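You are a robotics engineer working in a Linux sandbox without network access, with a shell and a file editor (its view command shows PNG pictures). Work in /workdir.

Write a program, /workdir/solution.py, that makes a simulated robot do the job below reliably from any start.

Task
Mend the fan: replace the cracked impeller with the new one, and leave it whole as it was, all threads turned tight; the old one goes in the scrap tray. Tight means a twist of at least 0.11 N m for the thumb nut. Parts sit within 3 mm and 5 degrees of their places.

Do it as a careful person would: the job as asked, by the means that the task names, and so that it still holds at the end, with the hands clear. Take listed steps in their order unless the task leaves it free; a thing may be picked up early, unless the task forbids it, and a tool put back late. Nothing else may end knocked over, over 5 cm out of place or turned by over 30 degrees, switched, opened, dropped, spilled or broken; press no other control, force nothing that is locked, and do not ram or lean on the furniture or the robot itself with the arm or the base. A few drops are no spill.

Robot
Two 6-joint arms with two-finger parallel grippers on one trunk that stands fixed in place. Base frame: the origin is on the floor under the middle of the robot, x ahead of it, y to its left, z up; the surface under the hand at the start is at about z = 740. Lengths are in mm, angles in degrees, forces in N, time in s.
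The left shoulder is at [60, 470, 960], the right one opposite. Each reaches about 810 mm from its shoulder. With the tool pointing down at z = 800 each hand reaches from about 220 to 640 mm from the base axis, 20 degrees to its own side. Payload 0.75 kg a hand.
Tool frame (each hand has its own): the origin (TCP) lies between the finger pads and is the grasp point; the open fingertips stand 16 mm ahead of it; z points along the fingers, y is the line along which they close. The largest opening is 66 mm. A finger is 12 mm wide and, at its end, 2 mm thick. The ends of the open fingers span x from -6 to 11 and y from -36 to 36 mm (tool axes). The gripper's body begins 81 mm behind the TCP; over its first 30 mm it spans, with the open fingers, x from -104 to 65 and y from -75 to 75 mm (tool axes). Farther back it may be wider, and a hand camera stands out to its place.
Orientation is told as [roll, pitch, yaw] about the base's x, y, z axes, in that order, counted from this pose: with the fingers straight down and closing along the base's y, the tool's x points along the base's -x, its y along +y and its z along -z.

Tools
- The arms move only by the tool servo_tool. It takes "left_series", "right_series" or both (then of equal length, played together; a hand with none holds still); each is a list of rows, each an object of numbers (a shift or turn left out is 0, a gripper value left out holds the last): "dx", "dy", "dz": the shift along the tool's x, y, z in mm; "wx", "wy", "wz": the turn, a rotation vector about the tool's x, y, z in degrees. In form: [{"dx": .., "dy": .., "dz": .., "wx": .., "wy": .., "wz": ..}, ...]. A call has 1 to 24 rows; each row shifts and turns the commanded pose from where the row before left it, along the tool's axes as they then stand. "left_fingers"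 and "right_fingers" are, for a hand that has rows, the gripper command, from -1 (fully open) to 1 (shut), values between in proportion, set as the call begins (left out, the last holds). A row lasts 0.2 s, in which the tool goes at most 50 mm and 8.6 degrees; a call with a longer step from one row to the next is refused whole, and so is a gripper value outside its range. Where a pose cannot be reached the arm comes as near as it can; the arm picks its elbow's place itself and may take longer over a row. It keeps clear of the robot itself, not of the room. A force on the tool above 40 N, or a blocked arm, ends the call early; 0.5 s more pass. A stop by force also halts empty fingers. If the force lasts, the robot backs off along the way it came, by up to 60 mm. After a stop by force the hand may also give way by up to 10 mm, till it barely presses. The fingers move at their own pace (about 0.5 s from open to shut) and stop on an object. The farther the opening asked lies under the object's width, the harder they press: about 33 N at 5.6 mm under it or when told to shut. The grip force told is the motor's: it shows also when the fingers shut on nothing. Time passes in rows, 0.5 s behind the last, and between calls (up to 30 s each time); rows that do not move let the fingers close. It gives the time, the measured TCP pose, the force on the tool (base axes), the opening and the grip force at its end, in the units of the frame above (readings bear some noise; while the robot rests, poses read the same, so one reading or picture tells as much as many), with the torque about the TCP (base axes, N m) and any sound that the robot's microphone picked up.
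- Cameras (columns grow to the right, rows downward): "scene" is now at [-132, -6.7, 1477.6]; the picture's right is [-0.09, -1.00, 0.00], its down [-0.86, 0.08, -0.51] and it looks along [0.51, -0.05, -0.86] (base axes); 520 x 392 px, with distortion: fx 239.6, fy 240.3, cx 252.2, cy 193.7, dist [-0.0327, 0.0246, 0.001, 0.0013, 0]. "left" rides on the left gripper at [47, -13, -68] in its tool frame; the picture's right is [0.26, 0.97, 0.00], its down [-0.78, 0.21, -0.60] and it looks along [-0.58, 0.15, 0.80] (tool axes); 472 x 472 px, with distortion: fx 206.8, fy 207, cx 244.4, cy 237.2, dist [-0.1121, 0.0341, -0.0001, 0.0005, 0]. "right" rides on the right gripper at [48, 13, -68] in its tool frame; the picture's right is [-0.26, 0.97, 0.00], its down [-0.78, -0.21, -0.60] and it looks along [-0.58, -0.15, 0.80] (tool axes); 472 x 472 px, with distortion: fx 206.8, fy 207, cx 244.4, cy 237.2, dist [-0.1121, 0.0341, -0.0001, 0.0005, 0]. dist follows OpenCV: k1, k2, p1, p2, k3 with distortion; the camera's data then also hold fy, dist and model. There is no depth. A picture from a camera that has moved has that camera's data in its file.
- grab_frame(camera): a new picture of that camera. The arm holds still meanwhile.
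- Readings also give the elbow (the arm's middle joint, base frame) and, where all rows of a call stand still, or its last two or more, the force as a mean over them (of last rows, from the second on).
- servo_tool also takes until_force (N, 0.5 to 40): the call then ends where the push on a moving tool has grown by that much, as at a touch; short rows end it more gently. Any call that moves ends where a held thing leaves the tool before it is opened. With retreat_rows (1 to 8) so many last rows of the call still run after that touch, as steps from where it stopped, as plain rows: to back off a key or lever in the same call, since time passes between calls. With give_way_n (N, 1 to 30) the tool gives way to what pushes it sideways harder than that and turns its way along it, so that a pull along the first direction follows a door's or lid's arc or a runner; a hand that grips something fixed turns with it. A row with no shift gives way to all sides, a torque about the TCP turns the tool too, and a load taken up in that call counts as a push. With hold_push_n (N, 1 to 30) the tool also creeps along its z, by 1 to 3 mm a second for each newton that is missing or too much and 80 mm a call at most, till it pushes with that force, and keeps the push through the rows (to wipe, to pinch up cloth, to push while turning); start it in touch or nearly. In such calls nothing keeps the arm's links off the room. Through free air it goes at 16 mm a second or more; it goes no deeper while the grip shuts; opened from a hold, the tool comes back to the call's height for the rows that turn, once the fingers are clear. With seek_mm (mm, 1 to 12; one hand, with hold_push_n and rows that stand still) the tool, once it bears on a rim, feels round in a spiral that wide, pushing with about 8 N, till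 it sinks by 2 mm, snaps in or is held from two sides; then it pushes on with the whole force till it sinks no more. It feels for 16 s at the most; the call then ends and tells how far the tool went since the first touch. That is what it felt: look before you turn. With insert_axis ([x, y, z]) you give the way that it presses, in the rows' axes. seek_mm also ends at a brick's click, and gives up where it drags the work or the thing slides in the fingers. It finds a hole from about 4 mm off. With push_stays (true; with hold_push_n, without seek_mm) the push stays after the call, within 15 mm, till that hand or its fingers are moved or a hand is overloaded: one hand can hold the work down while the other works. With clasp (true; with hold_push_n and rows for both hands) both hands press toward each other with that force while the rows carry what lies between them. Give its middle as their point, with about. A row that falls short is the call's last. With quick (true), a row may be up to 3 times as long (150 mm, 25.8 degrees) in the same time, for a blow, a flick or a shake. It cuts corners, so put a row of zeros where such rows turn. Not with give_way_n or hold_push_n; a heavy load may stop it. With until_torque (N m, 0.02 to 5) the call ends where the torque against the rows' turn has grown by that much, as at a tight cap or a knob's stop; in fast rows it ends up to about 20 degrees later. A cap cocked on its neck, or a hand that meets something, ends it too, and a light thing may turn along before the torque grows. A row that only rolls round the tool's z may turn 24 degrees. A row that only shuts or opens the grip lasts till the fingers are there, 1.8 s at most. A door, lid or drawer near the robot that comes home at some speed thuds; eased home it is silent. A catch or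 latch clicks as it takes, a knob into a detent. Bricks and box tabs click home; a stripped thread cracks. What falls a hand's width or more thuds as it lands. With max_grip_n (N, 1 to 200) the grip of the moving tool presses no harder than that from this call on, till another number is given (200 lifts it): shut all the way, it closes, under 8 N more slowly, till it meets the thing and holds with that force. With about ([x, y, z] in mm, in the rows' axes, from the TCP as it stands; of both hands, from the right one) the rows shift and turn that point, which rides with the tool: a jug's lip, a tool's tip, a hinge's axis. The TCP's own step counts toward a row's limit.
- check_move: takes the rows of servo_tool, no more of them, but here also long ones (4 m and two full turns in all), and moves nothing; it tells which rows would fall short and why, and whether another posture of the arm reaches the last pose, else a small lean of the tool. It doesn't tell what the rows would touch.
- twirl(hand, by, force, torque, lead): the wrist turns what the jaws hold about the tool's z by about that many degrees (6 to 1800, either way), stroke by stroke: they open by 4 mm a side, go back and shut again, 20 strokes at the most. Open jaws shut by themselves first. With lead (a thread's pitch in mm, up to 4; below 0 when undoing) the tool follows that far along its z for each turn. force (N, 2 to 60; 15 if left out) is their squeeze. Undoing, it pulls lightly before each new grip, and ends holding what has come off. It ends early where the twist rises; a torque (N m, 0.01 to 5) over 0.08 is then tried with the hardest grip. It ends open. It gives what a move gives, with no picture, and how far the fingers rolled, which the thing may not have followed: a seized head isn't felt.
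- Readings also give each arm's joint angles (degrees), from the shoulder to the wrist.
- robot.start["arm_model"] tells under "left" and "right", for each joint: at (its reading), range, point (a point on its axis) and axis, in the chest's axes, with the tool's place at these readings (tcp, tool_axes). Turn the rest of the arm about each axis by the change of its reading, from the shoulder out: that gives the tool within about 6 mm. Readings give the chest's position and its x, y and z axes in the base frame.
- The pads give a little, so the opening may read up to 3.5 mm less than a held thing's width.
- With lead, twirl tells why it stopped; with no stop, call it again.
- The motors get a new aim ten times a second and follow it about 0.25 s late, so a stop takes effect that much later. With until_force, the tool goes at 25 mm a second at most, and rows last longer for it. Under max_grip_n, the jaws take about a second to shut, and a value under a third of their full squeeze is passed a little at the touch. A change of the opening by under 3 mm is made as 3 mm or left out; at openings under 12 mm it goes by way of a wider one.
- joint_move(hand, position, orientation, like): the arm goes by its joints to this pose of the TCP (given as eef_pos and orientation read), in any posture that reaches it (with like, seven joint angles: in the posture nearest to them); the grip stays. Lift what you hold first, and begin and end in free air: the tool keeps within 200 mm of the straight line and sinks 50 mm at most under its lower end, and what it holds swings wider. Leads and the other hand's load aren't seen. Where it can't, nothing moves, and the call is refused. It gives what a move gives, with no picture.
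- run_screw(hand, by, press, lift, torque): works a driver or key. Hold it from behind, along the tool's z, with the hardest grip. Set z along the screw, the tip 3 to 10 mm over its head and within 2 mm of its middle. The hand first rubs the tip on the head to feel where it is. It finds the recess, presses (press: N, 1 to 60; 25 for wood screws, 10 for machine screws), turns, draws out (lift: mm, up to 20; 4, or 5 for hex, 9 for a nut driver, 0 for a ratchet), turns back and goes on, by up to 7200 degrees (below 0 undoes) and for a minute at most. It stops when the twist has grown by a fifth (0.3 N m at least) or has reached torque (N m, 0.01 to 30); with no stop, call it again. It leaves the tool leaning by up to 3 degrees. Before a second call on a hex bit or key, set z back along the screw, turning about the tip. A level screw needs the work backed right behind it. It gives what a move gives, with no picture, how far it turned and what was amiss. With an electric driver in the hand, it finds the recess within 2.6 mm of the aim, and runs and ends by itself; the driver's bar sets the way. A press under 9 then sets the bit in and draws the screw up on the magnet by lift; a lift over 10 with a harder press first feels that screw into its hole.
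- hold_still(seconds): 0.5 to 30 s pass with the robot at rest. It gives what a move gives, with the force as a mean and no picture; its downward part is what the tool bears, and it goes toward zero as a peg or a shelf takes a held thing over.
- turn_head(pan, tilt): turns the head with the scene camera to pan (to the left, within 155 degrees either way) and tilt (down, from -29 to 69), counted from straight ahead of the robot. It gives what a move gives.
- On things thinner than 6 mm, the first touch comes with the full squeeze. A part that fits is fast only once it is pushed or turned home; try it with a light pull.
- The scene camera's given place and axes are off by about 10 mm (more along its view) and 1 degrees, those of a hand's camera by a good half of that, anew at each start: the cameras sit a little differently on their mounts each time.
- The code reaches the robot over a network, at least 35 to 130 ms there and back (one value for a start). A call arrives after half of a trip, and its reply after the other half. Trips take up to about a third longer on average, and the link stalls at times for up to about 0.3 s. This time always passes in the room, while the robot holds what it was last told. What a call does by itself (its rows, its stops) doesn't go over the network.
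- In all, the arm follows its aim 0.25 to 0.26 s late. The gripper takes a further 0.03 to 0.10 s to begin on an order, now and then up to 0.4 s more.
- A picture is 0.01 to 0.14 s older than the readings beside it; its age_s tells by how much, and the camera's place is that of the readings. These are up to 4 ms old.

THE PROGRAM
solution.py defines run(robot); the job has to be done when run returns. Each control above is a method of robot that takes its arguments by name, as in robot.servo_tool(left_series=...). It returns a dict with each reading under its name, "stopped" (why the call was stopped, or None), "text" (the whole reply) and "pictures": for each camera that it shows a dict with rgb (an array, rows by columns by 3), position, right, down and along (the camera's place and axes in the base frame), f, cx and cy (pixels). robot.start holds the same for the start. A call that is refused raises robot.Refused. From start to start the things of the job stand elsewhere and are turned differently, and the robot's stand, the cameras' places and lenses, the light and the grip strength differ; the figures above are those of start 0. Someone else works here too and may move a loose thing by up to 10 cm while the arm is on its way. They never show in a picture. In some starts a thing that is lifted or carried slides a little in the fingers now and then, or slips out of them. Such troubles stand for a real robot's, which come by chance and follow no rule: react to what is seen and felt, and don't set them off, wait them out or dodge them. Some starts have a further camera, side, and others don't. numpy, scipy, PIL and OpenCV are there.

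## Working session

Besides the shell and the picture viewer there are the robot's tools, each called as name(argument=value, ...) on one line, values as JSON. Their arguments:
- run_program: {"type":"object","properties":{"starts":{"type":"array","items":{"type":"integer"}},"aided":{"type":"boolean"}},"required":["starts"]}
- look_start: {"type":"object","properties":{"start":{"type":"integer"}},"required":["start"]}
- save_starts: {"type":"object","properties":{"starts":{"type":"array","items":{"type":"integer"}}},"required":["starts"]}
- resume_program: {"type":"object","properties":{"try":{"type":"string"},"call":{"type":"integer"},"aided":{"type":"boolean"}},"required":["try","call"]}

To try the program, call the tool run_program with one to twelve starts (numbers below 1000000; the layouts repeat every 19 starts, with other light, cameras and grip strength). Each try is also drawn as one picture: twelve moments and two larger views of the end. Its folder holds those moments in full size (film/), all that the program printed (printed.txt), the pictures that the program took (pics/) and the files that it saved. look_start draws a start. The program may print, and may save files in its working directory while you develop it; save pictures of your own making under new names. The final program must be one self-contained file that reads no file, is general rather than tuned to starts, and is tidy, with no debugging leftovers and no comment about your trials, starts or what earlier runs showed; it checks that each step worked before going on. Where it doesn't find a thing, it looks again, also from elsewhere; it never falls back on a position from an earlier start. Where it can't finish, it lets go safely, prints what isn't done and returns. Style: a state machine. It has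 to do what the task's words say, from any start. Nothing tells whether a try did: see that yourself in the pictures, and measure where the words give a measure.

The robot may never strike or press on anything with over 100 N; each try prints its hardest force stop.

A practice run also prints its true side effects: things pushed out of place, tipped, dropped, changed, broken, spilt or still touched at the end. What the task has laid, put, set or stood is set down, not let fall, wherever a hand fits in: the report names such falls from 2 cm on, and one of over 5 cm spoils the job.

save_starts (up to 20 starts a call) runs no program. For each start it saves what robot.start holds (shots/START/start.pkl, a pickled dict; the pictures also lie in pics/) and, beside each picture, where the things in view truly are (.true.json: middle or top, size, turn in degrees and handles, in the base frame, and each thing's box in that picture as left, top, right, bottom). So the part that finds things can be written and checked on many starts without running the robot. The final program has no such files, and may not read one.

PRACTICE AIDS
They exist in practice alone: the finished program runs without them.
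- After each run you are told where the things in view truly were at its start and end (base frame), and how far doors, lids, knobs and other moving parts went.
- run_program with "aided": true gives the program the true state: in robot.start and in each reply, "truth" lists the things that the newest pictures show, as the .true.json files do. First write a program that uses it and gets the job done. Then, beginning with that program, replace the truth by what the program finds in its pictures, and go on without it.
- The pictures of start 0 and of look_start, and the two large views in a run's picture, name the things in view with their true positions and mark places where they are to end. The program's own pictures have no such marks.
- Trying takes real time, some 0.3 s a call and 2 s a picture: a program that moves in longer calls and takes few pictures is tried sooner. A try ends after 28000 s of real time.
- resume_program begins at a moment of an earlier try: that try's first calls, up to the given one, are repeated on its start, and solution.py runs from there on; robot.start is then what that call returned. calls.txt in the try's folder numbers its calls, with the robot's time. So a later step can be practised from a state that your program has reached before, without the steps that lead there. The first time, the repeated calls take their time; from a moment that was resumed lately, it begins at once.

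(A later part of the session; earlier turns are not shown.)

```bash
cd /workdir/dev && wc -l src/*.py && cat src/a_math.py src/b_vision.py src/c_models.py
```

```text
  144 src/a_math.py
  228 src/b_vision.py
   86 src/c_models.py
  209 src/d_arm.py
  249 src/e_bench.py
  429 src/f_job.py
 1345 total
"""Mend the fan: the right hand works, the left hand holds the housing and scraps the old impeller.

Lengths are in mm, angles in degrees, forces in N. Poses are 4 x 4 matrices in the base frame.
"""
import cv2
import numpy as np
from numpy.linalg import inv, norm
from scipy.ndimage import gaussian_filter, gaussian_filter1d, map_coordinates
from scipy.spatial import ConvexHull
from scipy.spatial.transform import Rotation

TABLE_Z = 740.0


class Trouble(Exception):
    """A step did not work; the state that raised it is tried again."""


# ---------------------------------------------------------------- poses

def turn(vector):
    return Rotation.from_rotvec(np.array(vector, float), degrees=True).as_matrix()


def turn_of(R):
    return Rotation.from_matrix(R).as_rotvec(degrees=True)


def frame(p=(0, 0, 0), R=None):
    T = np.eye(4)
    T[:3, 3] = p
    if R is not None:
        T[:3, :3] = R
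    return T


def flat(x, y, z=0.0, yaw=0.0):
    return frame((x, y, z), turn((0, 0, yaw)))


def twist(v):
    return frame(v[:3], turn(v[3:]))


def twist_of(T):
    return np.r_[T[:3, 3], turn_of(T[:3, :3])]


def apply(T, X):
    return np.asarray(X, float) @ T[:3, :3].T + T[:3, 3]


def raised(T, dz):
    return frame((0, 0, dz)) @ T


def bearing(v):
    return np.degrees(np.arctan2(v[1], v[0]))


def yaw_of(T):
    return bearing(T[:, 0])


def tilt_of(T):
    return np.degrees(np.arccos(np.clip(T[2, 2], -1, 1)))


def apart(A, B):
    return norm(A[:2, 3] - B[:2, 3])


def wrap(angle, period=360.0):
    return (angle + period / 2) % period - period / 2


def between(A, B, t):
    """The level pose that lies the share t of the way from A to B."""
    return flat(*(A[:3, 3] + t * (B[:3, 3] - A[:3, 3])), yaw_of(A) + t * wrap(yaw_of(B) - yaw_of(A)))


# ---------------------------------------------------------------- arm geometry

SHOULDER = {'left': np.array([60.0, 470.0, 960.0]), 'right': np.array([60.0, -470.0, 960.0])}
MIRROR = {'left': np.array([-1, 1, 1, -1, 1, -1]), 'right': np.ones(6)}
UPPER_ARM, UPPER_RISE, FOREARM, WRIST = 305.84, 78.78, 300.0, 200.0
LINKS = ((2, (0, 0, 0)), (1, (59.5, 0, 300.0)), (1, (FOREARM, 0, 0)), (0, (0, 0, 0)), (1, (0, 0, 0)), (0, (WRIST, 0, 0)))
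TOOL_ON_WRIST = np.array([[0.0, 0, 1], [0, 1, 0], [-1, 0, 0]])
DOWN = np.diag([-1.0, 1.0, -1.0])
TIP = 15.5
EASY_STRETCH = 582.0


def forward(side, q):
    """Tool pose and Jacobian (per radian) at the joint angles q."""
    T, axes, points = frame(SHOULDER[side]), [], []
    for angle, (axis, link) in zip(q * MIRROR[side] - (0, 0, 90, 0, 0, 0), LINKS):
        axes.append(T[:3, axis])
        points.append(T[:3, 3])
        T = T @ frame(R=turn(np.eye(3)[axis] * angle)) @ frame(link)
    axes = np.array(axes) * MIRROR[side][:, None]
    return T @ frame(R=TOOL_ON_WRIST), np.vstack([np.cross(axes, T[:3, 3] - np.array(points)).T, axes.T])


def tool_at(side, q):
    return forward(side, q)[0]


def joints_for(side, T, roll=0.0):
    """Joint angles for the tool pose T, with the last joint nearest to roll."""
    wrist = apply(T, (0, 0, -WRIST)) - SHOULDER[side]
    d = min(norm(wrist), UPPER_ARM + FOREARM - 0.5)
    rise = bearing((norm(wrist[:2]), wrist[2]))
    upper = rise + np.degrees(np.arccos((UPPER_ARM ** 2 + d * d - FOREARM ** 2) / (2 * UPPER_ARM * d)))
    fore = rise - np.degrees(np.arccos((FOREARM ** 2 + d * d - UPPER_ARM ** 2) / (2 * FOREARM * d)))
    R = (turn((0, 0, bearing(wrist))) @ turn((0, -fore, 0))).T @ T[:3, :3] @ TOOL_ON_WRIST.T
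    q = np.r_[bearing(wrist), UPPER_RISE - upper, 90 - fore - UPPER_RISE + upper,
              Rotation.from_matrix(R).as_euler('XYX', degrees=True)] * MIRROR[side]
    q[5] = roll + wrap(q[5] - roll)
    return q


def stretch(side, T):
    return norm(apply(T, (0, 0, -WRIST)) - SHOULDER[side])


def heading_to(side, p):
    return bearing(np.asarray(p)[:2] - SHOULDER[side][:2])


def pointing(tip, heading, lean=0.0, roll=0.0, across=2.5):
    """Tool pose with the fingertips at tip, leaning from the vertical so that they point towards heading."""
    R = turn((0, 0, heading)) @ turn((0, -lean, 0)) @ DOWN @ turn((0, 0, roll))
    return frame(tip, R) @ frame((-across, 0, -TIP))


def reaching(side, tip, roll=0.0):
    """The most upright tool pose with which the arm has its fingertips at tip."""
    for lean in range(0, 60, 2):
        T = pointing(tip, heading_to(side, tip), lean, roll)
        if stretch(side, T) < EASY_STRETCH:
            return T
    raise Trouble('a place is out of reach')


# ---------------------------------------------------------------- pictures

def sample(img, uv):
    return map_coordinates(img, [uv[..., 1], uv[..., 0]], order=1, mode='nearest')


def camera_pose(picture):
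    u, _, vt = np.linalg.svd(np.array([picture['right'], picture['down'], picture['along']], float).T)
    return frame(picture['position'], u @ vt)


class View:
    """A picture with its lens; blockers are convex solids, in camera axes, that hide what lies behind them."""

    def __init__(self, picture):
        self.rgb = gaussian_filter(np.asarray(picture['rgb'], np.float32), (0.7, 0.7, 0))
        self.size = np.array(self.rgb.shape[1::-1])
        self.focal = np.array([picture['f'], picture.get('fy', picture['f'])], float)
        self.centre = np.array([picture['cx'], picture['cy']], float)
        self.dist = np.array(picture.get('dist', np.zeros(5)), float)
        self.pose = camera_pose(picture)
        self.blockers = []

    def shade(self, name):
        return self.rgb.max(2) if name == 'brightest' else self.rgb[..., ('red', 'green', 'blue').index(name)]

    def distortion(self, xy):
        k1, k2, p1, p2, k3 = self.dist
        x, y = xy[..., 0], xy[..., 1]
        r2 = x * x + y * y
        gain = 1 + r2 * (k1 + r2 * (k2 + r2 * k3))
        shift = np.stack([2 * p1 * x * y + p2 * (r2 + 2 * x * x), p1 * (r2 + 2 * y * y) + 2 * p2 * x * y], -1)
        return gain[..., None], shift

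    def project(self, X):
        xy = X[..., :2] / np.maximum(X[..., 2:], 1.0)
        gain, shift = self.distortion(xy)
        return (xy * gain + shift) * self.focal + self.centre

    def rays(self, uv):
        xy = seen = (np.asarray(uv, float) - self.centre) / self.focal
        for _ in range(12):
            gain, shift = self.distortion(xy)
            xy = (seen - shift) / gain
        return np.concatenate([xy, np.ones_like(xy[..., :1])], -1)

    def shows(self, X):
        """Which of the points (camera axes) lie in the picture and in front of the blockers."""
        uv = self.project(X)
        inside = (X[..., 2] > 0.45 * norm(X, axis=-1)) & ((uv > 3) & (uv < self.size - 4)).all(-1)
        inside[inside] = ~blocked(np.zeros(3), X[inside], self.blockers)
        return inside


# An edge model is an array of rows (point, direction, sign); the sign tells which side is the brighter, 0 for either.

def line(a, b, n, sign=0):
    a, b = np.array(a, float), np.array(b, float)
    return np.c_[np.linspace(a, b, n), np.tile((b - a) / norm(b - a), (n, 1)), np.full(n, sign)]


def ring(r, z, n, sign=0, at=(0, 0)):
    a = np.arange(n) * 2 * np.pi / n
    c, s = np.cos(a), np.sin(a)
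    return np.c_[at[0] + r * c, at[1] + r * s, np.full(n, z), -s, c, 0 * a, np.full(n, sign)]


def arc(eye, near, r, z, n, sign):
    """The part of a ring on an upright drum that faces the eye, or the part that faces away."""
    edges = ring(r, z, n, sign)
    facing = edges[:, :2] @ eye[:2] / r - r
    return edges[facing > 3 if near else facing < 0]


def solid(points, grow=0.0):
    planes = np.unique(ConvexHull(np.array(points, float)).equations.round(6), axis=0)
    planes[:, 3] -= grow
    return planes


def box(xs, ys, zs):
    return solid([(x, y, z) for x in xs for y in ys for z in zs])


def drum(*levels):
    return solid(np.vstack([ring(r, z, 16)[:, :3] for r, z in levels]))


def moved(T, solids):
    return [planes @ inv(T) for planes in solids]


def blocked(eye, X, solids):
    hidden = np.zeros(len(X), bool)
    for planes in solids:
        slope = (X - eye) @ planes[:, :3].T
        t = -(planes[:, :3] @ eye + planes[:, 3]) / np.where(abs(slope) < 1e-9, 1e-9, slope)
        enter = np.where(slope < -1e-9, t, 0.0).max(1)
        leave = np.where(slope > -1e-9, t, 1.0).min(1)
        hidden |= np.maximum(enter, 0) < np.minimum(leave, 1.0)
    return hidden


def outline(view, T, edges):
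    """Where the edges of a thing at T (camera axes) lie in the picture, and their normals there."""
    X = apply(T, edges[:, :3])
    uv = view.project(X)
    along = view.project(X + 0.1 * edges[:, 3:6] @ T[:3, :3].T) - uv
    along /= norm(along, axis=1)[:, None] + 1e-12
    return X, uv, np.c_[-along[:, 1], along[:, 0]]


def snap(img, uv, normal, sign, reach):
    """Distance along each normal to the best step in brightness, and its strength."""
    s = np.arange(-reach - 0.5, reach + 0.51, 0.25)
    profile = sample(img, uv[:, None] + normal[:, None] * s[None, :, None])
    slope = 4 * gaussian_filter1d(profile, 2, axis=1, order=1, mode='nearest')
    slope = np.where(sign[:, None] == 0, abs(slope), slope * sign[:, None])
    peak = np.zeros_like(slope, bool)
    peak[:, 3:-3] = (slope[:, 3:-3] >= slope[:, 2:-4]) & (slope[:, 3:-3] > slope[:, 4:-2])
    k = np.clip((slope * peak * (1 - 0.4 * (s / reach) ** 2)).argmax(1), 1, len(s) - 2)
    i = np.arange(len(uv))
    a, b, c = slope[i, k - 1], slope[i, k], slope[i, k + 1]
    return s[k] + 0.25 * np.clip(0.5 * (a - c) / (a - 2 * b + c - 1e-9), -1, 1), b * peak[i, k]


def fit(view, img, place, model, cov, start, reaches=(4, 3, 2, 1.5)):
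    """Fit the numbers x of the pose place(x) to the picture: x, its covariance and the share of edges found."""
    x, prior = np.array(start, float), inv(cov)
    for reach in reaches:
        T = place(x)
        edges = model(inv(T)[:3, 3])
        edges = edges[view.shows(apply(T, edges[:, :3]))]
        if len(edges) < 12:
            return x, cov, 0.0
        _, uv, normal = outline(view, T, edges)
        off, strength = snap(img, uv, normal, edges[:, 6], reach)
        J = np.stack([((view.project(apply(place(x + d), edges[:, :3])) - uv) * normal).sum(1) / 0.01
                      for d in np.eye(len(x)) * 0.01], 1)
        step = np.zeros(len(x))
        for scale in np.geomspace(reach * 0.7, max(0.3, reach * 0.15), 5):
            weight = (strength > 1.2) / (1 + ((off - J @ step) / scale) ** 2) ** 2 / max(scale, 0.5) ** 2 * 0.5
            info = J.T @ (J * weight[:, None]) + prior
            step = np.linalg.solve(info, J.T @ (weight * off) - prior @ x)
        x = x + step
    good = (abs(off - J @ step) < 0.8) & (strength > 1.2)
    note(fit=(uv, good))
    return x, inv(info), float(good.mean())


def search(view, img, T, model, shifts, yaws=(0,), gap=2.0, cap=15.0):
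    """The shift and yaw, in the thing's own axes, at which its edges suit the picture best."""
    best = (-np.inf, None)
    for yaw in yaws:
        turned = T @ flat(0, 0, 0, yaw)
        edges = model(inv(turned)[:3, 3])
        X, _, normal = outline(view, turned, edges)
        X = X[None] + (shifts @ T[:3, :3].T)[:, None]
        uv = view.project(X)
        step = sample(img, uv + gap * normal) - sample(img, uv - gap * normal)
        step = np.clip(np.where(edges[:, 6] == 0, 0.3 * abs(step), step * edges[:, 6]), -cap, cap)
        score = (step * view.shows(X)).sum(1) / len(edges)
        if score.max() > best[0]:
            best = (score.max(), flat(*shifts[score.argmax()], yaw))
    return best[1]


def grid(span, step, heights=(0,)):
    side = np.arange(-span, span + 0.01, step)
    return np.array([(x, y, z) for x in side for y in side for z in heights], float)


def footprint_gap(pose, half, xy):
    """Distance of points from a box (two half sides) or a disc (one radius) that stands at pose."""
    local = (np.asarray(xy)[..., :2] - pose[:2, 3]) @ pose[:2, :2]
    if len(half) == 1:
        return norm(local, axis=-1) - half[0]
    d = abs(local) - half
    return norm(np.maximum(d, 0), axis=-1) + np.minimum(d.max(-1), 0)


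class TopView:
    """A picture laid flat on a level plane, with maps of the colours that differ from the table's."""
    CELL = 3.0

    def __init__(self, view, camera, height):
        self.xy = np.stack(np.meshgrid(np.arange(205, 900, self.CELL), np.arange(-660, 640, self.CELL), indexing='ij'), -1)
        X = apply(inv(camera), np.dstack([self.xy, np.full(self.xy.shape[:2], TABLE_Z + height)]))
        self.seen = view.shows(X)
        rgb = np.log(cv2.remap(view.rgb, view.project(X).astype(np.float32), None, cv2.INTER_LINEAR) + 6)
        cool, green, light = rgb[..., 2] - rgb[..., 0], rgb[..., 1] - rgb[..., 0], rgb[..., 0]
        table = self.seen & (self.xy[..., 0] < 720)
        if not table.any():
            raise Trouble('the table is not in view')
        wood = table & (cool <= np.median(cool[table]))
        cool, green, light = (c - np.median(c[wood]) for c in (cool, green, light))

        def ramp(v, a, b):
            return np.clip((v - a) / (b - a), 0, 1)
        grey = ramp(cool, 0.2, 0.4) * ramp(cool, 1.15, 0.95)
        yellow = ramp(green - 0.45 * cool, 0.1, 0.18) * ramp(cool, 0.35, 0.2)
        self.maps = {'pale': np.maximum(grey * ramp(light, -0.9, -0.6), yellow), 'dark': grey * ramp(light, -0.1, -0.35),
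                     'blue': ramp(cool, 0.95, 1.2), 'yellow': yellow}

    def blank(self, pose, half):
        self.seen &= footprint_gap(pose, half, self.xy) > 12

    def best(self, colour, half, yaws, allowed):
        """Score and pose of the footprint that the colour fills best while it leaves a band around it empty."""
        band = 10 + 0.15 * half[0]
        n = int((norm(half) + band) / self.CELL) + 1
        cells = np.stack(np.meshgrid(*[np.arange(-n, n + 1) * self.CELL] * 2, indexing='ij'), -1)
        filled = self.maps[colour] * self.seen

        def share(kernel, least):
            kernel = (kernel / kernel.sum()).astype(np.float32)
            of, seen = (cv2.filter2D(m.astype(np.float32), -1, kernel, borderType=cv2.BORDER_CONSTANT) for m in (filled, self.seen))
            return of / np.maximum(seen, least)
        best = (0.0, None)
        for yaw in yaws:
            gap = footprint_gap(flat(0, 0, 0, yaw), half, cells)
            score = (share(gap < 0, 0.7) - share((gap > self.CELL) & (gap < band), 0.3)) * allowed
            k = np.unravel_index(score.argmax(), score.shape)
            if score[k] > best[0]:
                best = (float(score[k]), flat(*self.xy[k], TABLE_Z, yaw))
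        return best


# ---------------------------------------------------------------- the fingers and the things

FINGER_LINES = (((8.9, 2.73, 14.0), (13.81, 12.96, -10.0), 14, 1), ((6.5, -0.1, 16.3), (0.0, 0.05, 14.75), 5, -1),
                ((-2.29, 0.3, 12.0), (-17.77, 4.6, -30.0), 18, -1))
FINGER_TIP = [(8.4, 0, 16.5), (-1.5, 0, 14.5), (8.4, 2, 16.5), (-1.5, 2, 14.5),
              (17, 19, -25), (-17, 19, -25), (18, 4.5, -30), (-18, 4.5, -30)]
FINGER_ROOT = [(x, y, z) for x in (-20, 20) for y, z in ((5, -32), (16, -26), (38, -27), (48, -37), (56, -75), (9, -75))]
GRIPPER_BODY = [box((-22, 22), (-77, 77), (-112, -58)), box((0, 67), (-35, 35), (-100, -60)),
                box((-106, 0), (-24, 24), (-137, -93)), box((-38, 38), (-38, 38), (-230, -100))]


def finger_edges(width):
    return np.vstack([line(*((np.array(p) + (0, width / 2, 0)) * (1, s, 1) for p in (a, b)), n, -sign * s)
                      for s in (1, -1) for a, b, n, sign in FINGER_LINES])


def finger_solids(width):
    return [solid((np.array(points) + (0, width / 2, 0)) * (1, s, 1), 1.2)
            for s in (1, -1) for points in (FINGER_TIP, FINGER_ROOT)]


PLATE_TOP, FLANGE_TOP, SHROUD_TOP, SHAFT_TOP = 7.0, 29.7, 39.8, 56.0
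IMPELLER_SEAT, NUT_SEAT, GUARD_SEAT = 18.0, 50.0, 33.0
HOUSING_SOLIDS = [box((s * 105.7, s * 110.5), (-75.5, 75.5), (4, FLANGE_TOP - 0.5)) for s in (1, -1)] + [drum((60, 7), (60, 40))]
GUARD_SOLIDS = [drum((65, 0), (65, 10), (56, 26), (17, 42)), drum((16.5, 38), (16.5, 56))]
NUT_SOLIDS = [drum((13.5, 0), (13.5, 14))]
IMPELLER_SOLIDS = [drum((54, 0), (54, 19)), drum((13, 0), (13, 32))]


def plate_edges(eye, solids):
    edges = [ring(7.1, 8.7, 14, 1, (sx * 92.2, sy * 60.15)) for sx in (1, -1) for sy in (1, -1)]
    for s in (1, -1):
        z = PLATE_TOP - (3 if s * eye[1] > 75 else 0.2)
        edges += [line((s * 100, s * 75, z), (-s * 100, s * 75, z), 30, -1),
                  line((s * 110, -s * 72, FLANGE_TOP), (s * 110, s * 72, FLANGE_TOP), 20, -1),
                  line((s * 106.3, -s * 72, FLANGE_TOP), (s * 106.3, s * 72, FLANGE_TOP), 12, 1)]
    edges = np.vstack(edges)
    return edges[~blocked(eye, edges[:, :3], HOUSING_SOLIDS + solids)]


def lifted(edges, dz):
    return edges + (0, 0, dz, 0, 0, 0, 0)


def knob_edges(eye):
    return np.vstack([arc(eye, True, 14.1, 56, 36, -1), arc(eye, False, 16.1, 53.3, 36, -1)])


def open_fan_edges(eye):
    return np.vstack([plate_edges(eye, []), ring(55.5, SHROUD_TOP, 60, 1)])


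def closed_fan_edges(eye):
    guard = np.vstack([knob_edges(eye), arc(eye, False, 63.8, 10, 40, 0)])
    return np.vstack([plate_edges(eye, moved(frame((0, 0, GUARD_SEAT)), GUARD_SOLIDS)), lifted(guard, GUARD_SEAT)])


def guard_edges(eye):
    far = arc(eye, False, 63.8, 10, 60, -1)
    far = far[~blocked(eye, far[:, :3], [drum((56, 10), (56, 26), (17, 42)), GUARD_SOLIDS[1]])]
    return np.vstack([knob_edges(eye), far, arc(eye, True, 63.6, 0, 60, -1)])


def nut_edges(eye):
    return np.vstack([ring(3.3, 14, 16, 1), arc(eye, False, 12.55, 13.6, 36, 1), arc(eye, True, 12.4, 0.2, 36, 1)])


def hub_edges(eye):
    return np.vstack([ring(3.3, 32, 16, 1), arc(eye, True, 12, 32, 36, -1), arc(eye, False, 12, 32, 36, 0)])


class Thing:
    """What is known of a thing; its pose is that of the middle of its underside."""

    def __init__(self, name, half, top, colour, least_score, edges=None, shade='blue', solids=(), width=0.0, depth=0.0):
        self.name, self.half, self.top = name, half, top
        self.colour, self.least_score = colour, least_score
        self.edges, self.shade, self.solids = edges, shade, list(solids)
        self.width, self.depth = width, depth
        self.pose = None
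        self.on_fan = False

    def gap(self, xy):
        return footprint_gap(self.pose, self.half, xy)
```

```bash
cd /workdir/dev && cat src/d_arm.py
```

```text
# ---------------------------------------------------------------- arms

STIFFNESS = np.array([100.0, 250.0, 270.0, 20.0, 110.0, 9.0])
PLAY = np.array([0.15, 0.8, 0.33, 0.12, 0.08, 0.06])
OFFSET_SPREAD = np.array([1.0, 1.0, 1.0, 2.5, 2.5, 3.0])
OFFSET_DRIFT = np.array([0.1, 0.2, 0.3, 0.3, 0.3, 0.2])
ROW_KEYS = ('dx', 'dy', 'dz', 'wx', 'wy', 'wz')


class Stopped(Trouble):
    """The robot ended a move early."""


class Arm:
    """One arm.

    q are the joint angles as read and aim those commanded. A joint trails its aim by its sag plus or minus its
    play; both are learned in free air. offset is what the hand camera finds the readings to be off by.
    """

    def __init__(self, robot, side):
        self.robot, self.side, self.other = robot, side, None
        self.read(robot.start)
        self.aim = self.q.copy()
        self.mount = inv(tool_at(side, self.q)) @ camera_pose(robot.start['pictures'][side])
        self.offset = np.zeros(6)
        self.cov = np.diag(np.r_[OFFSET_SPREAD, 1, 1, 1] ** 2)
        self.trail = np.c_[np.zeros(6), PLAY]
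        self.trail_cov = np.tile(np.diag([0.5, 0.1]) ** 2, (6, 1, 1))
        self.load = self.held = None
        self.heard = ''

    def read(self, reply):
        side = self.side
        R = Rotation.from_euler('xyz', reply[side + '_orientation'], degrees=True).as_matrix() @ DOWN
        self.q = joints_for(side, frame(reply[side + '_eef_pos'], R), reply[side + '_joint angles'][-1])
        self.width = reply[side + '_width']
        self.force = np.array(reply[side + '_force'], float)
        self.torque = np.array(reply[side + '_torque'], float)

    @property
    def pose(self):
        return tool_at(self.side, self.q + self.offset)

    @property
    def load_pose(self):
        return self.pose @ self.held

    def send(self, aims, **options):
        poses = [tool_at(self.side, q) for q in [self.aim, *aims]]
        rows = [dict(zip(ROW_KEYS, map(float, twist_of(inv(a) @ b)))) for a, b in zip(poses, poses[1:])]
        for i in range(0, len(rows), 24):
            reply = self.robot.servo_tool(**{self.side + '_series': rows[i:i + 24]}, **options)
            self.heard += ' '.join(part for part in reply['text'].split('\n') if part.startswith('heard'))
            for arm in (self, self.other):
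                arm.read(reply)
                if reply['stopped']:
                    arm.aim = arm.q.copy()
                    arm.trail_cov[:, 0, 0] += 0.1
            if reply['stopped']:
                raise Stopped(reply['stopped'].split(';')[0])
            self.aim = aims[i:i + 24][-1]

    def ramp(self, aim, rows, **options):
        self.send(list(np.linspace(self.aim, aim, rows + 1)[1:]), **options)

    def path(self, T, step):
        """Joint angles along the straight line to T; the last joint turns evenly, within its range."""
        here, start = self.pose, self.q + self.offset
        goal = joints_for(self.side, T)
        swing = np.degrees(np.arccos(np.clip(here[:3, 2] @ T[:3, 2], -1, 1)))
        spin = abs(goal - start)[[0, 3, 5]].sum()
        n = int(np.ceil(max(1, norm(T[:3, 3] - here[:3, 3]) / step, np.hypot(swing, spin) / 6.0)))
        path = []
        for t in np.arange(1, n + 1) / n:
            axis = here[:3, 2] + t * (T[:3, 2] - here[:3, 2])
            R = Rotation.align_vectors([axis], [here[:3, 2]])[0].as_matrix() @ here[:3, :3]
            q = joints_for(self.side, frame(here[:3, 3] + t * (T[:3, 3] - here[:3, 3]), R))
            q[5] = start[5] + t * (goal[5] - start[5])
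            path.append(q - self.offset)
        return path

    def move(self, T, step=25.0, free=True):
        """Go straight to T, leading each joint by its play, and leave the joints unloaded there."""
        before, q = self.q.copy(), self.q.copy()
        lead, way, aims = self.aim - self.q, np.zeros(6), []
        for goal in self.path(T, step):
            moving = abs(goal - q) > 0.03
            way[moving] = np.sign(goal - q)[moving]
            lead[moving] = (self.trail[:, 0] + way * self.trail[:, 1])[moving]
            q[moving] = goal[moving]
            aims.append(q + lead)
        self.send(aims + [aims[-1]] * 3 + [q + self.trail[:, 0]])
        went = norm(self.q - before)
        self.trail_cov += np.diag([0.02 + 0.01 * went, 0.005 + 0.001 * went]) ** 2
        self.cov[:6, :6] += np.diag(OFFSET_DRIFT ** 2) * min(went, 60.0) / 30.0
        for j in np.flatnonzero(way * free):
            h, cov = np.array([1.0, way[j]]), self.trail_cov[j]
            gain = cov @ h / (h @ cov @ h + 0.15 ** 2)
            self.trail[j] += gain * np.clip(aims[-1][j] - self.q[j] - h @ self.trail[j], -0.8, 0.8)
            cov -= np.outer(gain, h @ cov)
        self.trail[:, 1] = np.clip(self.trail[:, 1], 0.4 * PLAY, 1.8 * PLAY)
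        note(goal=T, pose=self.pose, trail=self.trail.copy())

    def settle(self, T, across=0.8, along=1.5, point=(0, 0, TIP), tries=8):
        """Correct until the given point of the tool is where T wants it, across and along the vertical."""
        for _ in range(tries):
            miss = apply(self.pose, point) - apply(T, point)
            if norm(miss[:2]) < across and abs(miss[2]) < along and norm(turn_of((inv(T) @ self.pose)[:3, :3])) < 1.0:
                return
            self.move(T, 10.0)

    def lower(self, T, lag=2.5, step=2.0):
        """Go down to T in short steps; True where something stopped the hand first."""
        for z in np.r_[np.arange(self.pose[2, 3] - step, T[2, 3], -step), T[2, 3]]:
            self.move(raised(T, z - T[2, 3]), free=False)
            if self.pose[2, 3] > z + lag:
                return True
        return False

    def fingers(self, width):
        self.send([self.aim] * 4, **{self.side + '_fingers': float(np.clip(1 - width / 33.0, -1, 1))})

    def push(self, force, at=(0, 0, 0)):
        """Add to the force that the tool puts on what it touches."""
        T, J = forward(self.side, self.q)
        torque = J.T @ np.r_[force, np.cross(T[:3, :3] @ np.array(at, float), force)] / 1000
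        self.ramp(self.aim + np.degrees(torque / STIFFNESS), 3)

    def press(self, newtons, at=(0, 0, TIP)):
        """Bear straight down with about that force."""
        for _ in range(10):
            missing = self.force - (0, 0, newtons)
            if abs(missing[2]) < 2.5 and norm(missing[:2]) < 7:
                return True
            self.push(np.clip(missing * (0.5, 0.5, 0.8), -9, 9), at)
        return abs(self.force[2] - newtons) < 6

    def slacken(self):
        self.ramp(self.q + self.trail[:, 0], 3)

    def roll(self, angle, pace=20.0, **options):
        """Turn the last joint alone to that angle."""
        self.ramp(np.r_[self.aim[:5], angle], int(abs(angle - self.aim[5]) / pace) + 1, **options)

    def look(self):
        view = View(self.robot.grab_frame(camera=self.side)['pictures'][self.side])
        view.blockers = moved(inv(self.mount), finger_solids(self.width))
        view.blockers += moved(inv(self.pose @ self.mount) @ self.other.pose, finger_solids(self.other.width) + GRIPPER_BODY)
        note(q=self.q.copy(), offset=self.offset.copy(), mount=self.mount, width=self.width, side=self.side)
        return view

    def calibrate(self):
        """Find how the hand camera sits on its mount, from the open fingers in its picture."""
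        view = self.look()
        view.blockers = []
        edges, img, given = finger_edges(self.width), view.shade('brightest'), inv(self.mount)
        shifts = grid(15, 1.0, np.arange(-20, 21, 4)) @ given[:3, :3]
        rough = given @ search(view, np.log(img + 8), given, lambda eye: edges, shifts, gap=3, cap=0.6)
        x, _, share = fit(view, img, lambda x: twist(x) @ given, lambda eye: edges, np.diag([5, 5, 5, 0.4, 0.4, 0.4]) ** 2,
                          twist_of(rough @ self.mount), (6, 3, 2, 1.5))
        note(share=share)
        if share < 0.6:
            return False
        self.mount = inv(twist(x) @ given)
        return True

    def track(self, view, thing, slack, least=0.55):
        """Refine both the pose of a resting thing and the arm's offset; slack is how far the thing may be off."""
        cov = self.cov.copy()
        if slack:
            cov[6:], cov[:, 6:] = 0, 0
        cov[6:, 6:] += np.eye(3) * max(slack, 0.2) ** 2
        guess, img, start = thing.pose, view.shade(thing.shade), np.zeros(9)

        def shifted(x):
            return flat(x[6], x[7]) @ guess @ flat(0, 0, 0, x[8])

        def place(x):
            return inv(tool_at(self.side, self.q + self.offset + x[:6]) @ self.mount) @ shifted(x)
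        span = 2 * slack + 6
        yaws = np.arange(-3, 4) * min(1 + slack / 4, 3) if len(thing.half) == 2 and slack > 2 else (0,)
        rough = search(view, img, place(start), thing.edges, grid(span, max(1.0, span / 14)), yaws)
        start[6:] = *(guess[:2, :2] @ rough[:2, 3]), yaw_of(rough)
        x, cov, share = fit(view, img, place, thing.edges, cov, start, (6, 4, 3, 2, 1.5) if slack > 2 else (3, 2, 1.5))
        note(share=share, x=x, obj=shifted(x), name=thing.name)
        if share < least:
            return False
        thing.pose, self.offset, self.cov = shifted(x), self.offset + x[:6], cov
        return True

    def gauge(self, view):
        """Refine how the load sits in the fingers, then let it hide what lies behind it."""
        load, img = self.load, view.shade(self.load.shade)
        grip = frame((0, 0, load.top - load.depth / 2))

        def held(x):
            return self.held @ grip @ twist(x) @ inv(grip)
        shifts = grid(2, 1.0, np.arange(-8, 2.1, 1.0))
        rough = search(view, img, inv(self.mount) @ self.held, load.edges, shifts)
        x, _, share = fit(view, img, lambda x: inv(self.mount) @ held(x), load.edges,
                          np.diag([1.0, 1.0, 2.0, 1.5, 1.5, 0.5]) ** 2, twist_of(rough), (3, 2, 1.5))
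        note(gauge=(share, x))
        if share > 0.45:
            self.held = held(x)
        view.blockers += moved(inv(self.mount) @ self.held, load.solids)
        return share > 0.45
```

```bash
cd /workdir/dev && cat src/e_bench.py
```

```text
# ---------------------------------------------------------------- finding, taking and putting down

CLEAR_Z = TABLE_Z + 120
STAND_X = 200.0
NEAR_HOLD, FAR_HOLD = (60.5, 40.5), (70.0, 52.0)
HOLD_LEAN, HOLD_ROLL = 33.0, 160.0
DIAGONAL = 33.8


class Bench:
    """The two arms, the things on the table, and the handling that all steps share."""

    def __init__(self, robot):
        self.robot = robot
        self.left, self.right = Arm(robot, 'left'), Arm(robot, 'right')
        self.left.other, self.right.other = self.right, self.left
        self.tray = Thing('scrap tray', (80, 80), 25, 'pale', 0.6)
        self.fan = Thing('fan', (110, 75), 89, 'pale', 0.55, closed_fan_edges, 'blue', (), 32, 13)
        self.guard = Thing('guard', (63.5,), 56, 'pale', 0.4, guard_edges, 'blue', GUARD_SOLIDS, 32, 13)
        self.nut = Thing('thumb nut', (13,), 14, 'dark', 0.35, nut_edges, 'brightest', NUT_SOLIDS, 25, 9.5)
        self.old = Thing('cracked impeller', (48,), 32, 'yellow', 0.3, hub_edges, 'red', IMPELLER_SOLIDS, 24, 11)
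        self.new = Thing('new impeller', (48,), 32, 'blue', 0.35, hub_edges, 'blue', IMPELLER_SOLIDS, 24, 11)
        self.things = (self.tray, self.fan, self.guard, self.nut, self.old, self.new)
        self.guard.on_fan = self.nut.on_fan = self.old.on_fan = True
        self.holding = False
        self.scene_error = np.eye(4)

    def on_table(self, but=None):
        return [t for t in self.things
                if t.pose is not None and not t.on_fan and t not in (but, self.left.load, self.right.load)]

    def set_guard(self, on):
        self.guard.on_fan = on
        self.fan.edges, self.fan.top = (closed_fan_edges, 89) if on else (open_fan_edges, 64)

    def seat(self, height):
        return raised(self.fan.pose, height)

    # seeing

    def spot(self, view, camera, thing, within=None):
        """Find a thing roughly by its colour and outline, anywhere or near its last place."""
        top = TopView(view, camera, min(0.7 * thing.top, 12 if thing is self.fan else 20))
        for other in self.on_table(but=thing):
            if thing.colour in ('pale', 'dark') and not (thing is self.tray and other is self.old):
                top.blank(other.pose, np.add(other.half, 0 if len(other.half) == 2 else 6))
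        allowed = top.xy[..., 0] < (700 if thing.colour == 'pale' else 800)
        if within:
            allowed &= norm(top.xy - thing.pose[:2, 3], axis=-1) < within
        period = {self.fan: 180, self.tray: 90}.get(thing, 1)
        score, pose = top.best(thing.colour, thing.half, np.arange(0, period, 5), allowed)
        note(spot=(thing.name, score, pose))
        if score < thing.least_score:
            return False
        yaw = 0.0 if thing.pose is None else yaw_of(thing.pose)
        thing.pose = flat(*pose[:3, 3], yaw + (wrap(yaw_of(pose) - yaw, period) if period > 1 else 0))
        return True

    def survey(self, things):
        """Look for things with the scene camera, the arms out of its way."""
        self.rest(self.right)
        self.rest(self.left)
        for pan, tilt in ((0, 55), (-15, 48), (15, 48)):
            self.robot.turn_head(pan=pan, tilt=tilt)
            view = View(self.robot.grab_frame(camera='scene')['pictures']['scene'])
            things = [t for t in things if not self.spot(view, self.scene_error @ view.pose, t)]
            if not things:
                return
        raise Trouble('the %s is not to be seen' % things[0].name)

    def find(self, arm, thing):
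        """Bring an empty hand over a thing on the table and locate it."""
        for attempt in range(6):
            if attempt == 3:
                self.survey([thing])
            last = thing.pose
            above = last[:3, 3] + (0, 0, thing.top + (150 if thing.edges is None else 70) + 50 * (attempt % 3 == 2))
            self.travel(arm, reaching(arm.side, above, (0, 0, 70)[attempt % 3]), opening=66)
            view = arm.look()
            if self.spot(view, arm.pose @ arm.mount, thing, 170) and apart(last, thing.pose) < 45:
                if thing.edges is None or arm.track(view, thing, 5):
                    return view
        raise Trouble('the %s was not found' % thing.name)

    def watch(self, arm, thing, slack=2.0):
        """Look again at a thing that is close below the hand, and at what the hand holds."""
        view = arm.look()
        if arm.load and not arm.gauge(view):
            raise Trouble('the %s does not sit in the fingers as it should' % arm.load.name)
        if not (arm.track(view, thing, slack) or arm.track(view, thing, 10)):
            raise Trouble('the %s is not where it was' % thing.name)
        return view

    # moving

    def clear_height(self, arm, T):
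        """How high the TCP has to be for the hand and its load to pass over what lies on the way to T."""
        if not arm.load:
            return CLEAR_Z + TIP
        way = np.linspace(arm.load_pose[:2, 3], (T @ arm.held)[:2, 3], 40)
        reach = max(arm.load.half[0], 40) + 20
        top = max([t.top for t in self.on_table() if t.gap(way).min() < reach], default=5)
        return TABLE_Z + top + 10 + arm.pose[2, 3] - arm.load_pose[2, 3]

    def travel(self, arm, T, opening=None):
        """Go to T: up, across and down."""
        if apart(arm.pose, T) > 20:
            z = self.clear_height(arm, T)
            if arm.pose[2, 3] < z - 3:
                arm.move(raised(arm.pose, z - arm.pose[2, 3]), 12)
            if T[2, 3] < z:
                arm.move(raised(T, z - T[2, 3]))
        arm.move(T, 25 if apart(arm.pose, T) > 20 else 12)
        if opening is not None and abs(arm.width - opening) > 3:
            arm.fingers(opening)
        self.check_load(arm)

    def rest(self, arm):
        if arm is self.left:
            self.stop_holding()
        place = SHOULDER[arm.side] * (1, 1.02, 1) + (340, 0, -25)
        if norm(apply(arm.pose, (0, 0, TIP)) - place) > 40:
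            self.travel(arm, pointing(place, 0, 20))

    def check_load(self, arm):
        if arm.load and arm.width < arm.load.width - 7:
            raise Trouble('the %s slipped out of the fingers' % arm.load.name)

    # taking and putting

    def grasp_for(self, side, thing, poses, across=2.5):
        """Lean and tool pose, in the thing's axes, of the most upright grasp that reaches all its poses."""
        tip = apply(poses[0], (0, 0, thing.top - thing.depth))
        for lean in range(0, 46, 2):
            for swing in sorted(range(-50, 51, 10), key=abs):
                grasp = inv(poses[0]) @ pointing(tip, heading_to(side, tip) + swing, lean, 0, across)
                if all(stretch(side, raised(pose, dz) @ grasp) < EASY_STRETCH for pose in poses for dz in (0, 30)):
                    return lean, grasp
        return 90, None

    def grip(self, arm, thing, grasp, height=None):
        """Shut the fingers on a thing on the table, or on a part of the fan that sits at that height."""
        if grasp is None:
            raise Trouble('the %s is out of reach' % thing.name)

        def target():
            return (thing.pose if height is None else self.seat(height)) @ grasp
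        seen = thing if height is None else self.fan
        self.travel(arm, raised(target(), thing.depth + 22), opening=thing.width + 20)
        self.watch(arm, seen, 3)
        arm.settle(raised(target(), thing.depth + 6), across=1.5, along=3)
        if arm.lower(raised(target(), 1), lag=3.5, step=6):
            raise Trouble('the fingers landed on something at the %s' % thing.name)
        self.watch(arm, seen, 1 if height is not None else 0)
        arm.settle(target(), along=1.2)
        thing.pose = target() @ inv(grasp)
        self.shut_on(arm, thing)

    def shut_on(self, arm, thing):
        arm.fingers(0)
        if not thing.width - 5 < arm.width < thing.width + 2:
            raise Trouble('the fingers did not get hold of the %s' % thing.name)

    def carry(self, arm, thing):
        """From here on the gripped thing rides with the hand."""
        held = inv(arm.pose) @ thing.pose
        arm.load, arm.held = thing, frame((0, -apply(held, (0, 0, thing.top - thing.depth / 2))[1], 0)) @ held
        thing.on_fan = False

    def pick_up(self, arm, thing, grasp):
        self.grip(arm, thing, grasp)
        self.carry(arm, thing)
        arm.move(raised(arm.pose, 16), 4, free=False)
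        self.check_load(arm)

    def facing(self, arm, source, p):
        """The pose at p for a round thing, turned as far as the arm swings from source to there."""
        swing = heading_to(arm.side, p) - heading_to(arm.side, source[:3, 3])
        return flat(*p, yaw_of(source) + swing)

    def put_down(self, arm, pose):
        """Set the load down at pose and let go."""
        self.travel(arm, raised(pose, 14) @ inv(arm.held))
        arm.settle(raised(pose, 10) @ inv(arm.held), across=1.5, along=3, tries=4)
        landed = arm.lower(raised(pose, -15) @ inv(arm.held))
        self.check_load(arm)
        if not landed:
            raise Trouble('the %s found nothing to stand on' % arm.load.name)
        self.let_go(arm)

    def let_go(self, arm):
        """Open the fingers where they are and lift them clear."""
        load = arm.load
        if load:
            load.pose = flat(*arm.load_pose[:2, 3], TABLE_Z, yaw_of(arm.load_pose))
        arm.load = None
        arm.slacken()
        arm.fingers(min(arm.width + 18, 66))
        arm.slacken()
        arm.move(raised(arm.pose, 35), 8, free=False)

    def free_spot(self, arm, thing, near):
        """A place on the table for a round thing, well within the arm's reach and clear of the others."""
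        xy = grid(600, 10)[:, :2]
        reach = norm(xy - SHOULDER[arm.side][:2], axis=1)
        room = np.min([t.gap(xy) for t in self.on_table(but=thing)] + [xy[:, 0] - STAND_X, 720 - xy[:, 0], 620 - abs(xy[:, 1])], 0)
        cost = norm(xy - near[:2, 3], axis=1) + 12 * np.maximum(max(thing.half[0], 30) + 55 - room, 0)
        cost += 20 * np.maximum(abs(reach - 440) - 100, 0)
        return np.r_[xy[cost.argmin()], TABLE_Z]

    def park(self, arm):
        here = arm.load_pose
        self.put_down(arm, self.facing(arm, here, self.free_spot(arm, arm.load, here)))

    # holding the housing down

    def hold_pose(self, corner):
        """The left hand's pose for pressing on the plate, on the diagonal that points to its shoulder."""
        to_shoulder = apply(inv(self.fan.pose), SHOULDER['left'])
        tip = apply(self.fan.pose, (*(np.sign(to_shoulder[:2]) * corner), PLATE_TOP + 3))
        return pointing(tip, heading_to('left', tip), HOLD_LEAN, HOLD_ROLL, 3.3)

    def hold_fan(self, corner, newtons):
        """Press the housing onto the table with the left fingertips."""
        arm = self.left

        def backed_off(distance):
            return self.hold_pose(corner) @ frame((0, 0, -distance))
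        if self.holding:
            arm.slacken()
            arm.move(arm.pose @ frame((0, 0, -15)), 5, free=False)
        else:
            self.travel(arm, raised(self.hold_pose(corner), 115), opening=0)
            self.watch(arm, self.fan, 6)
            arm.move(backed_off(50), 12)
        self.holding = True
        arm.move(backed_off(14), 8)
        arm.settle(raised(self.hold_pose(corner), 8), across=1.5, along=3, tries=5)
        landed = arm.lower(raised(self.hold_pose(corner), -12), lag=3.0, step=3.0)
        if not landed or abs(arm.pose[2, 3] - self.hold_pose(corner)[2, 3]) > 7 or not arm.press(newtons):
            raise Trouble('the left hand does not bear on the plate')

    def stop_holding(self):
        if self.holding:
            self.holding = False
            self.left.slacken()
            self.left.move(self.left.pose @ frame((0, 0, -60)), 10, free=False)
```

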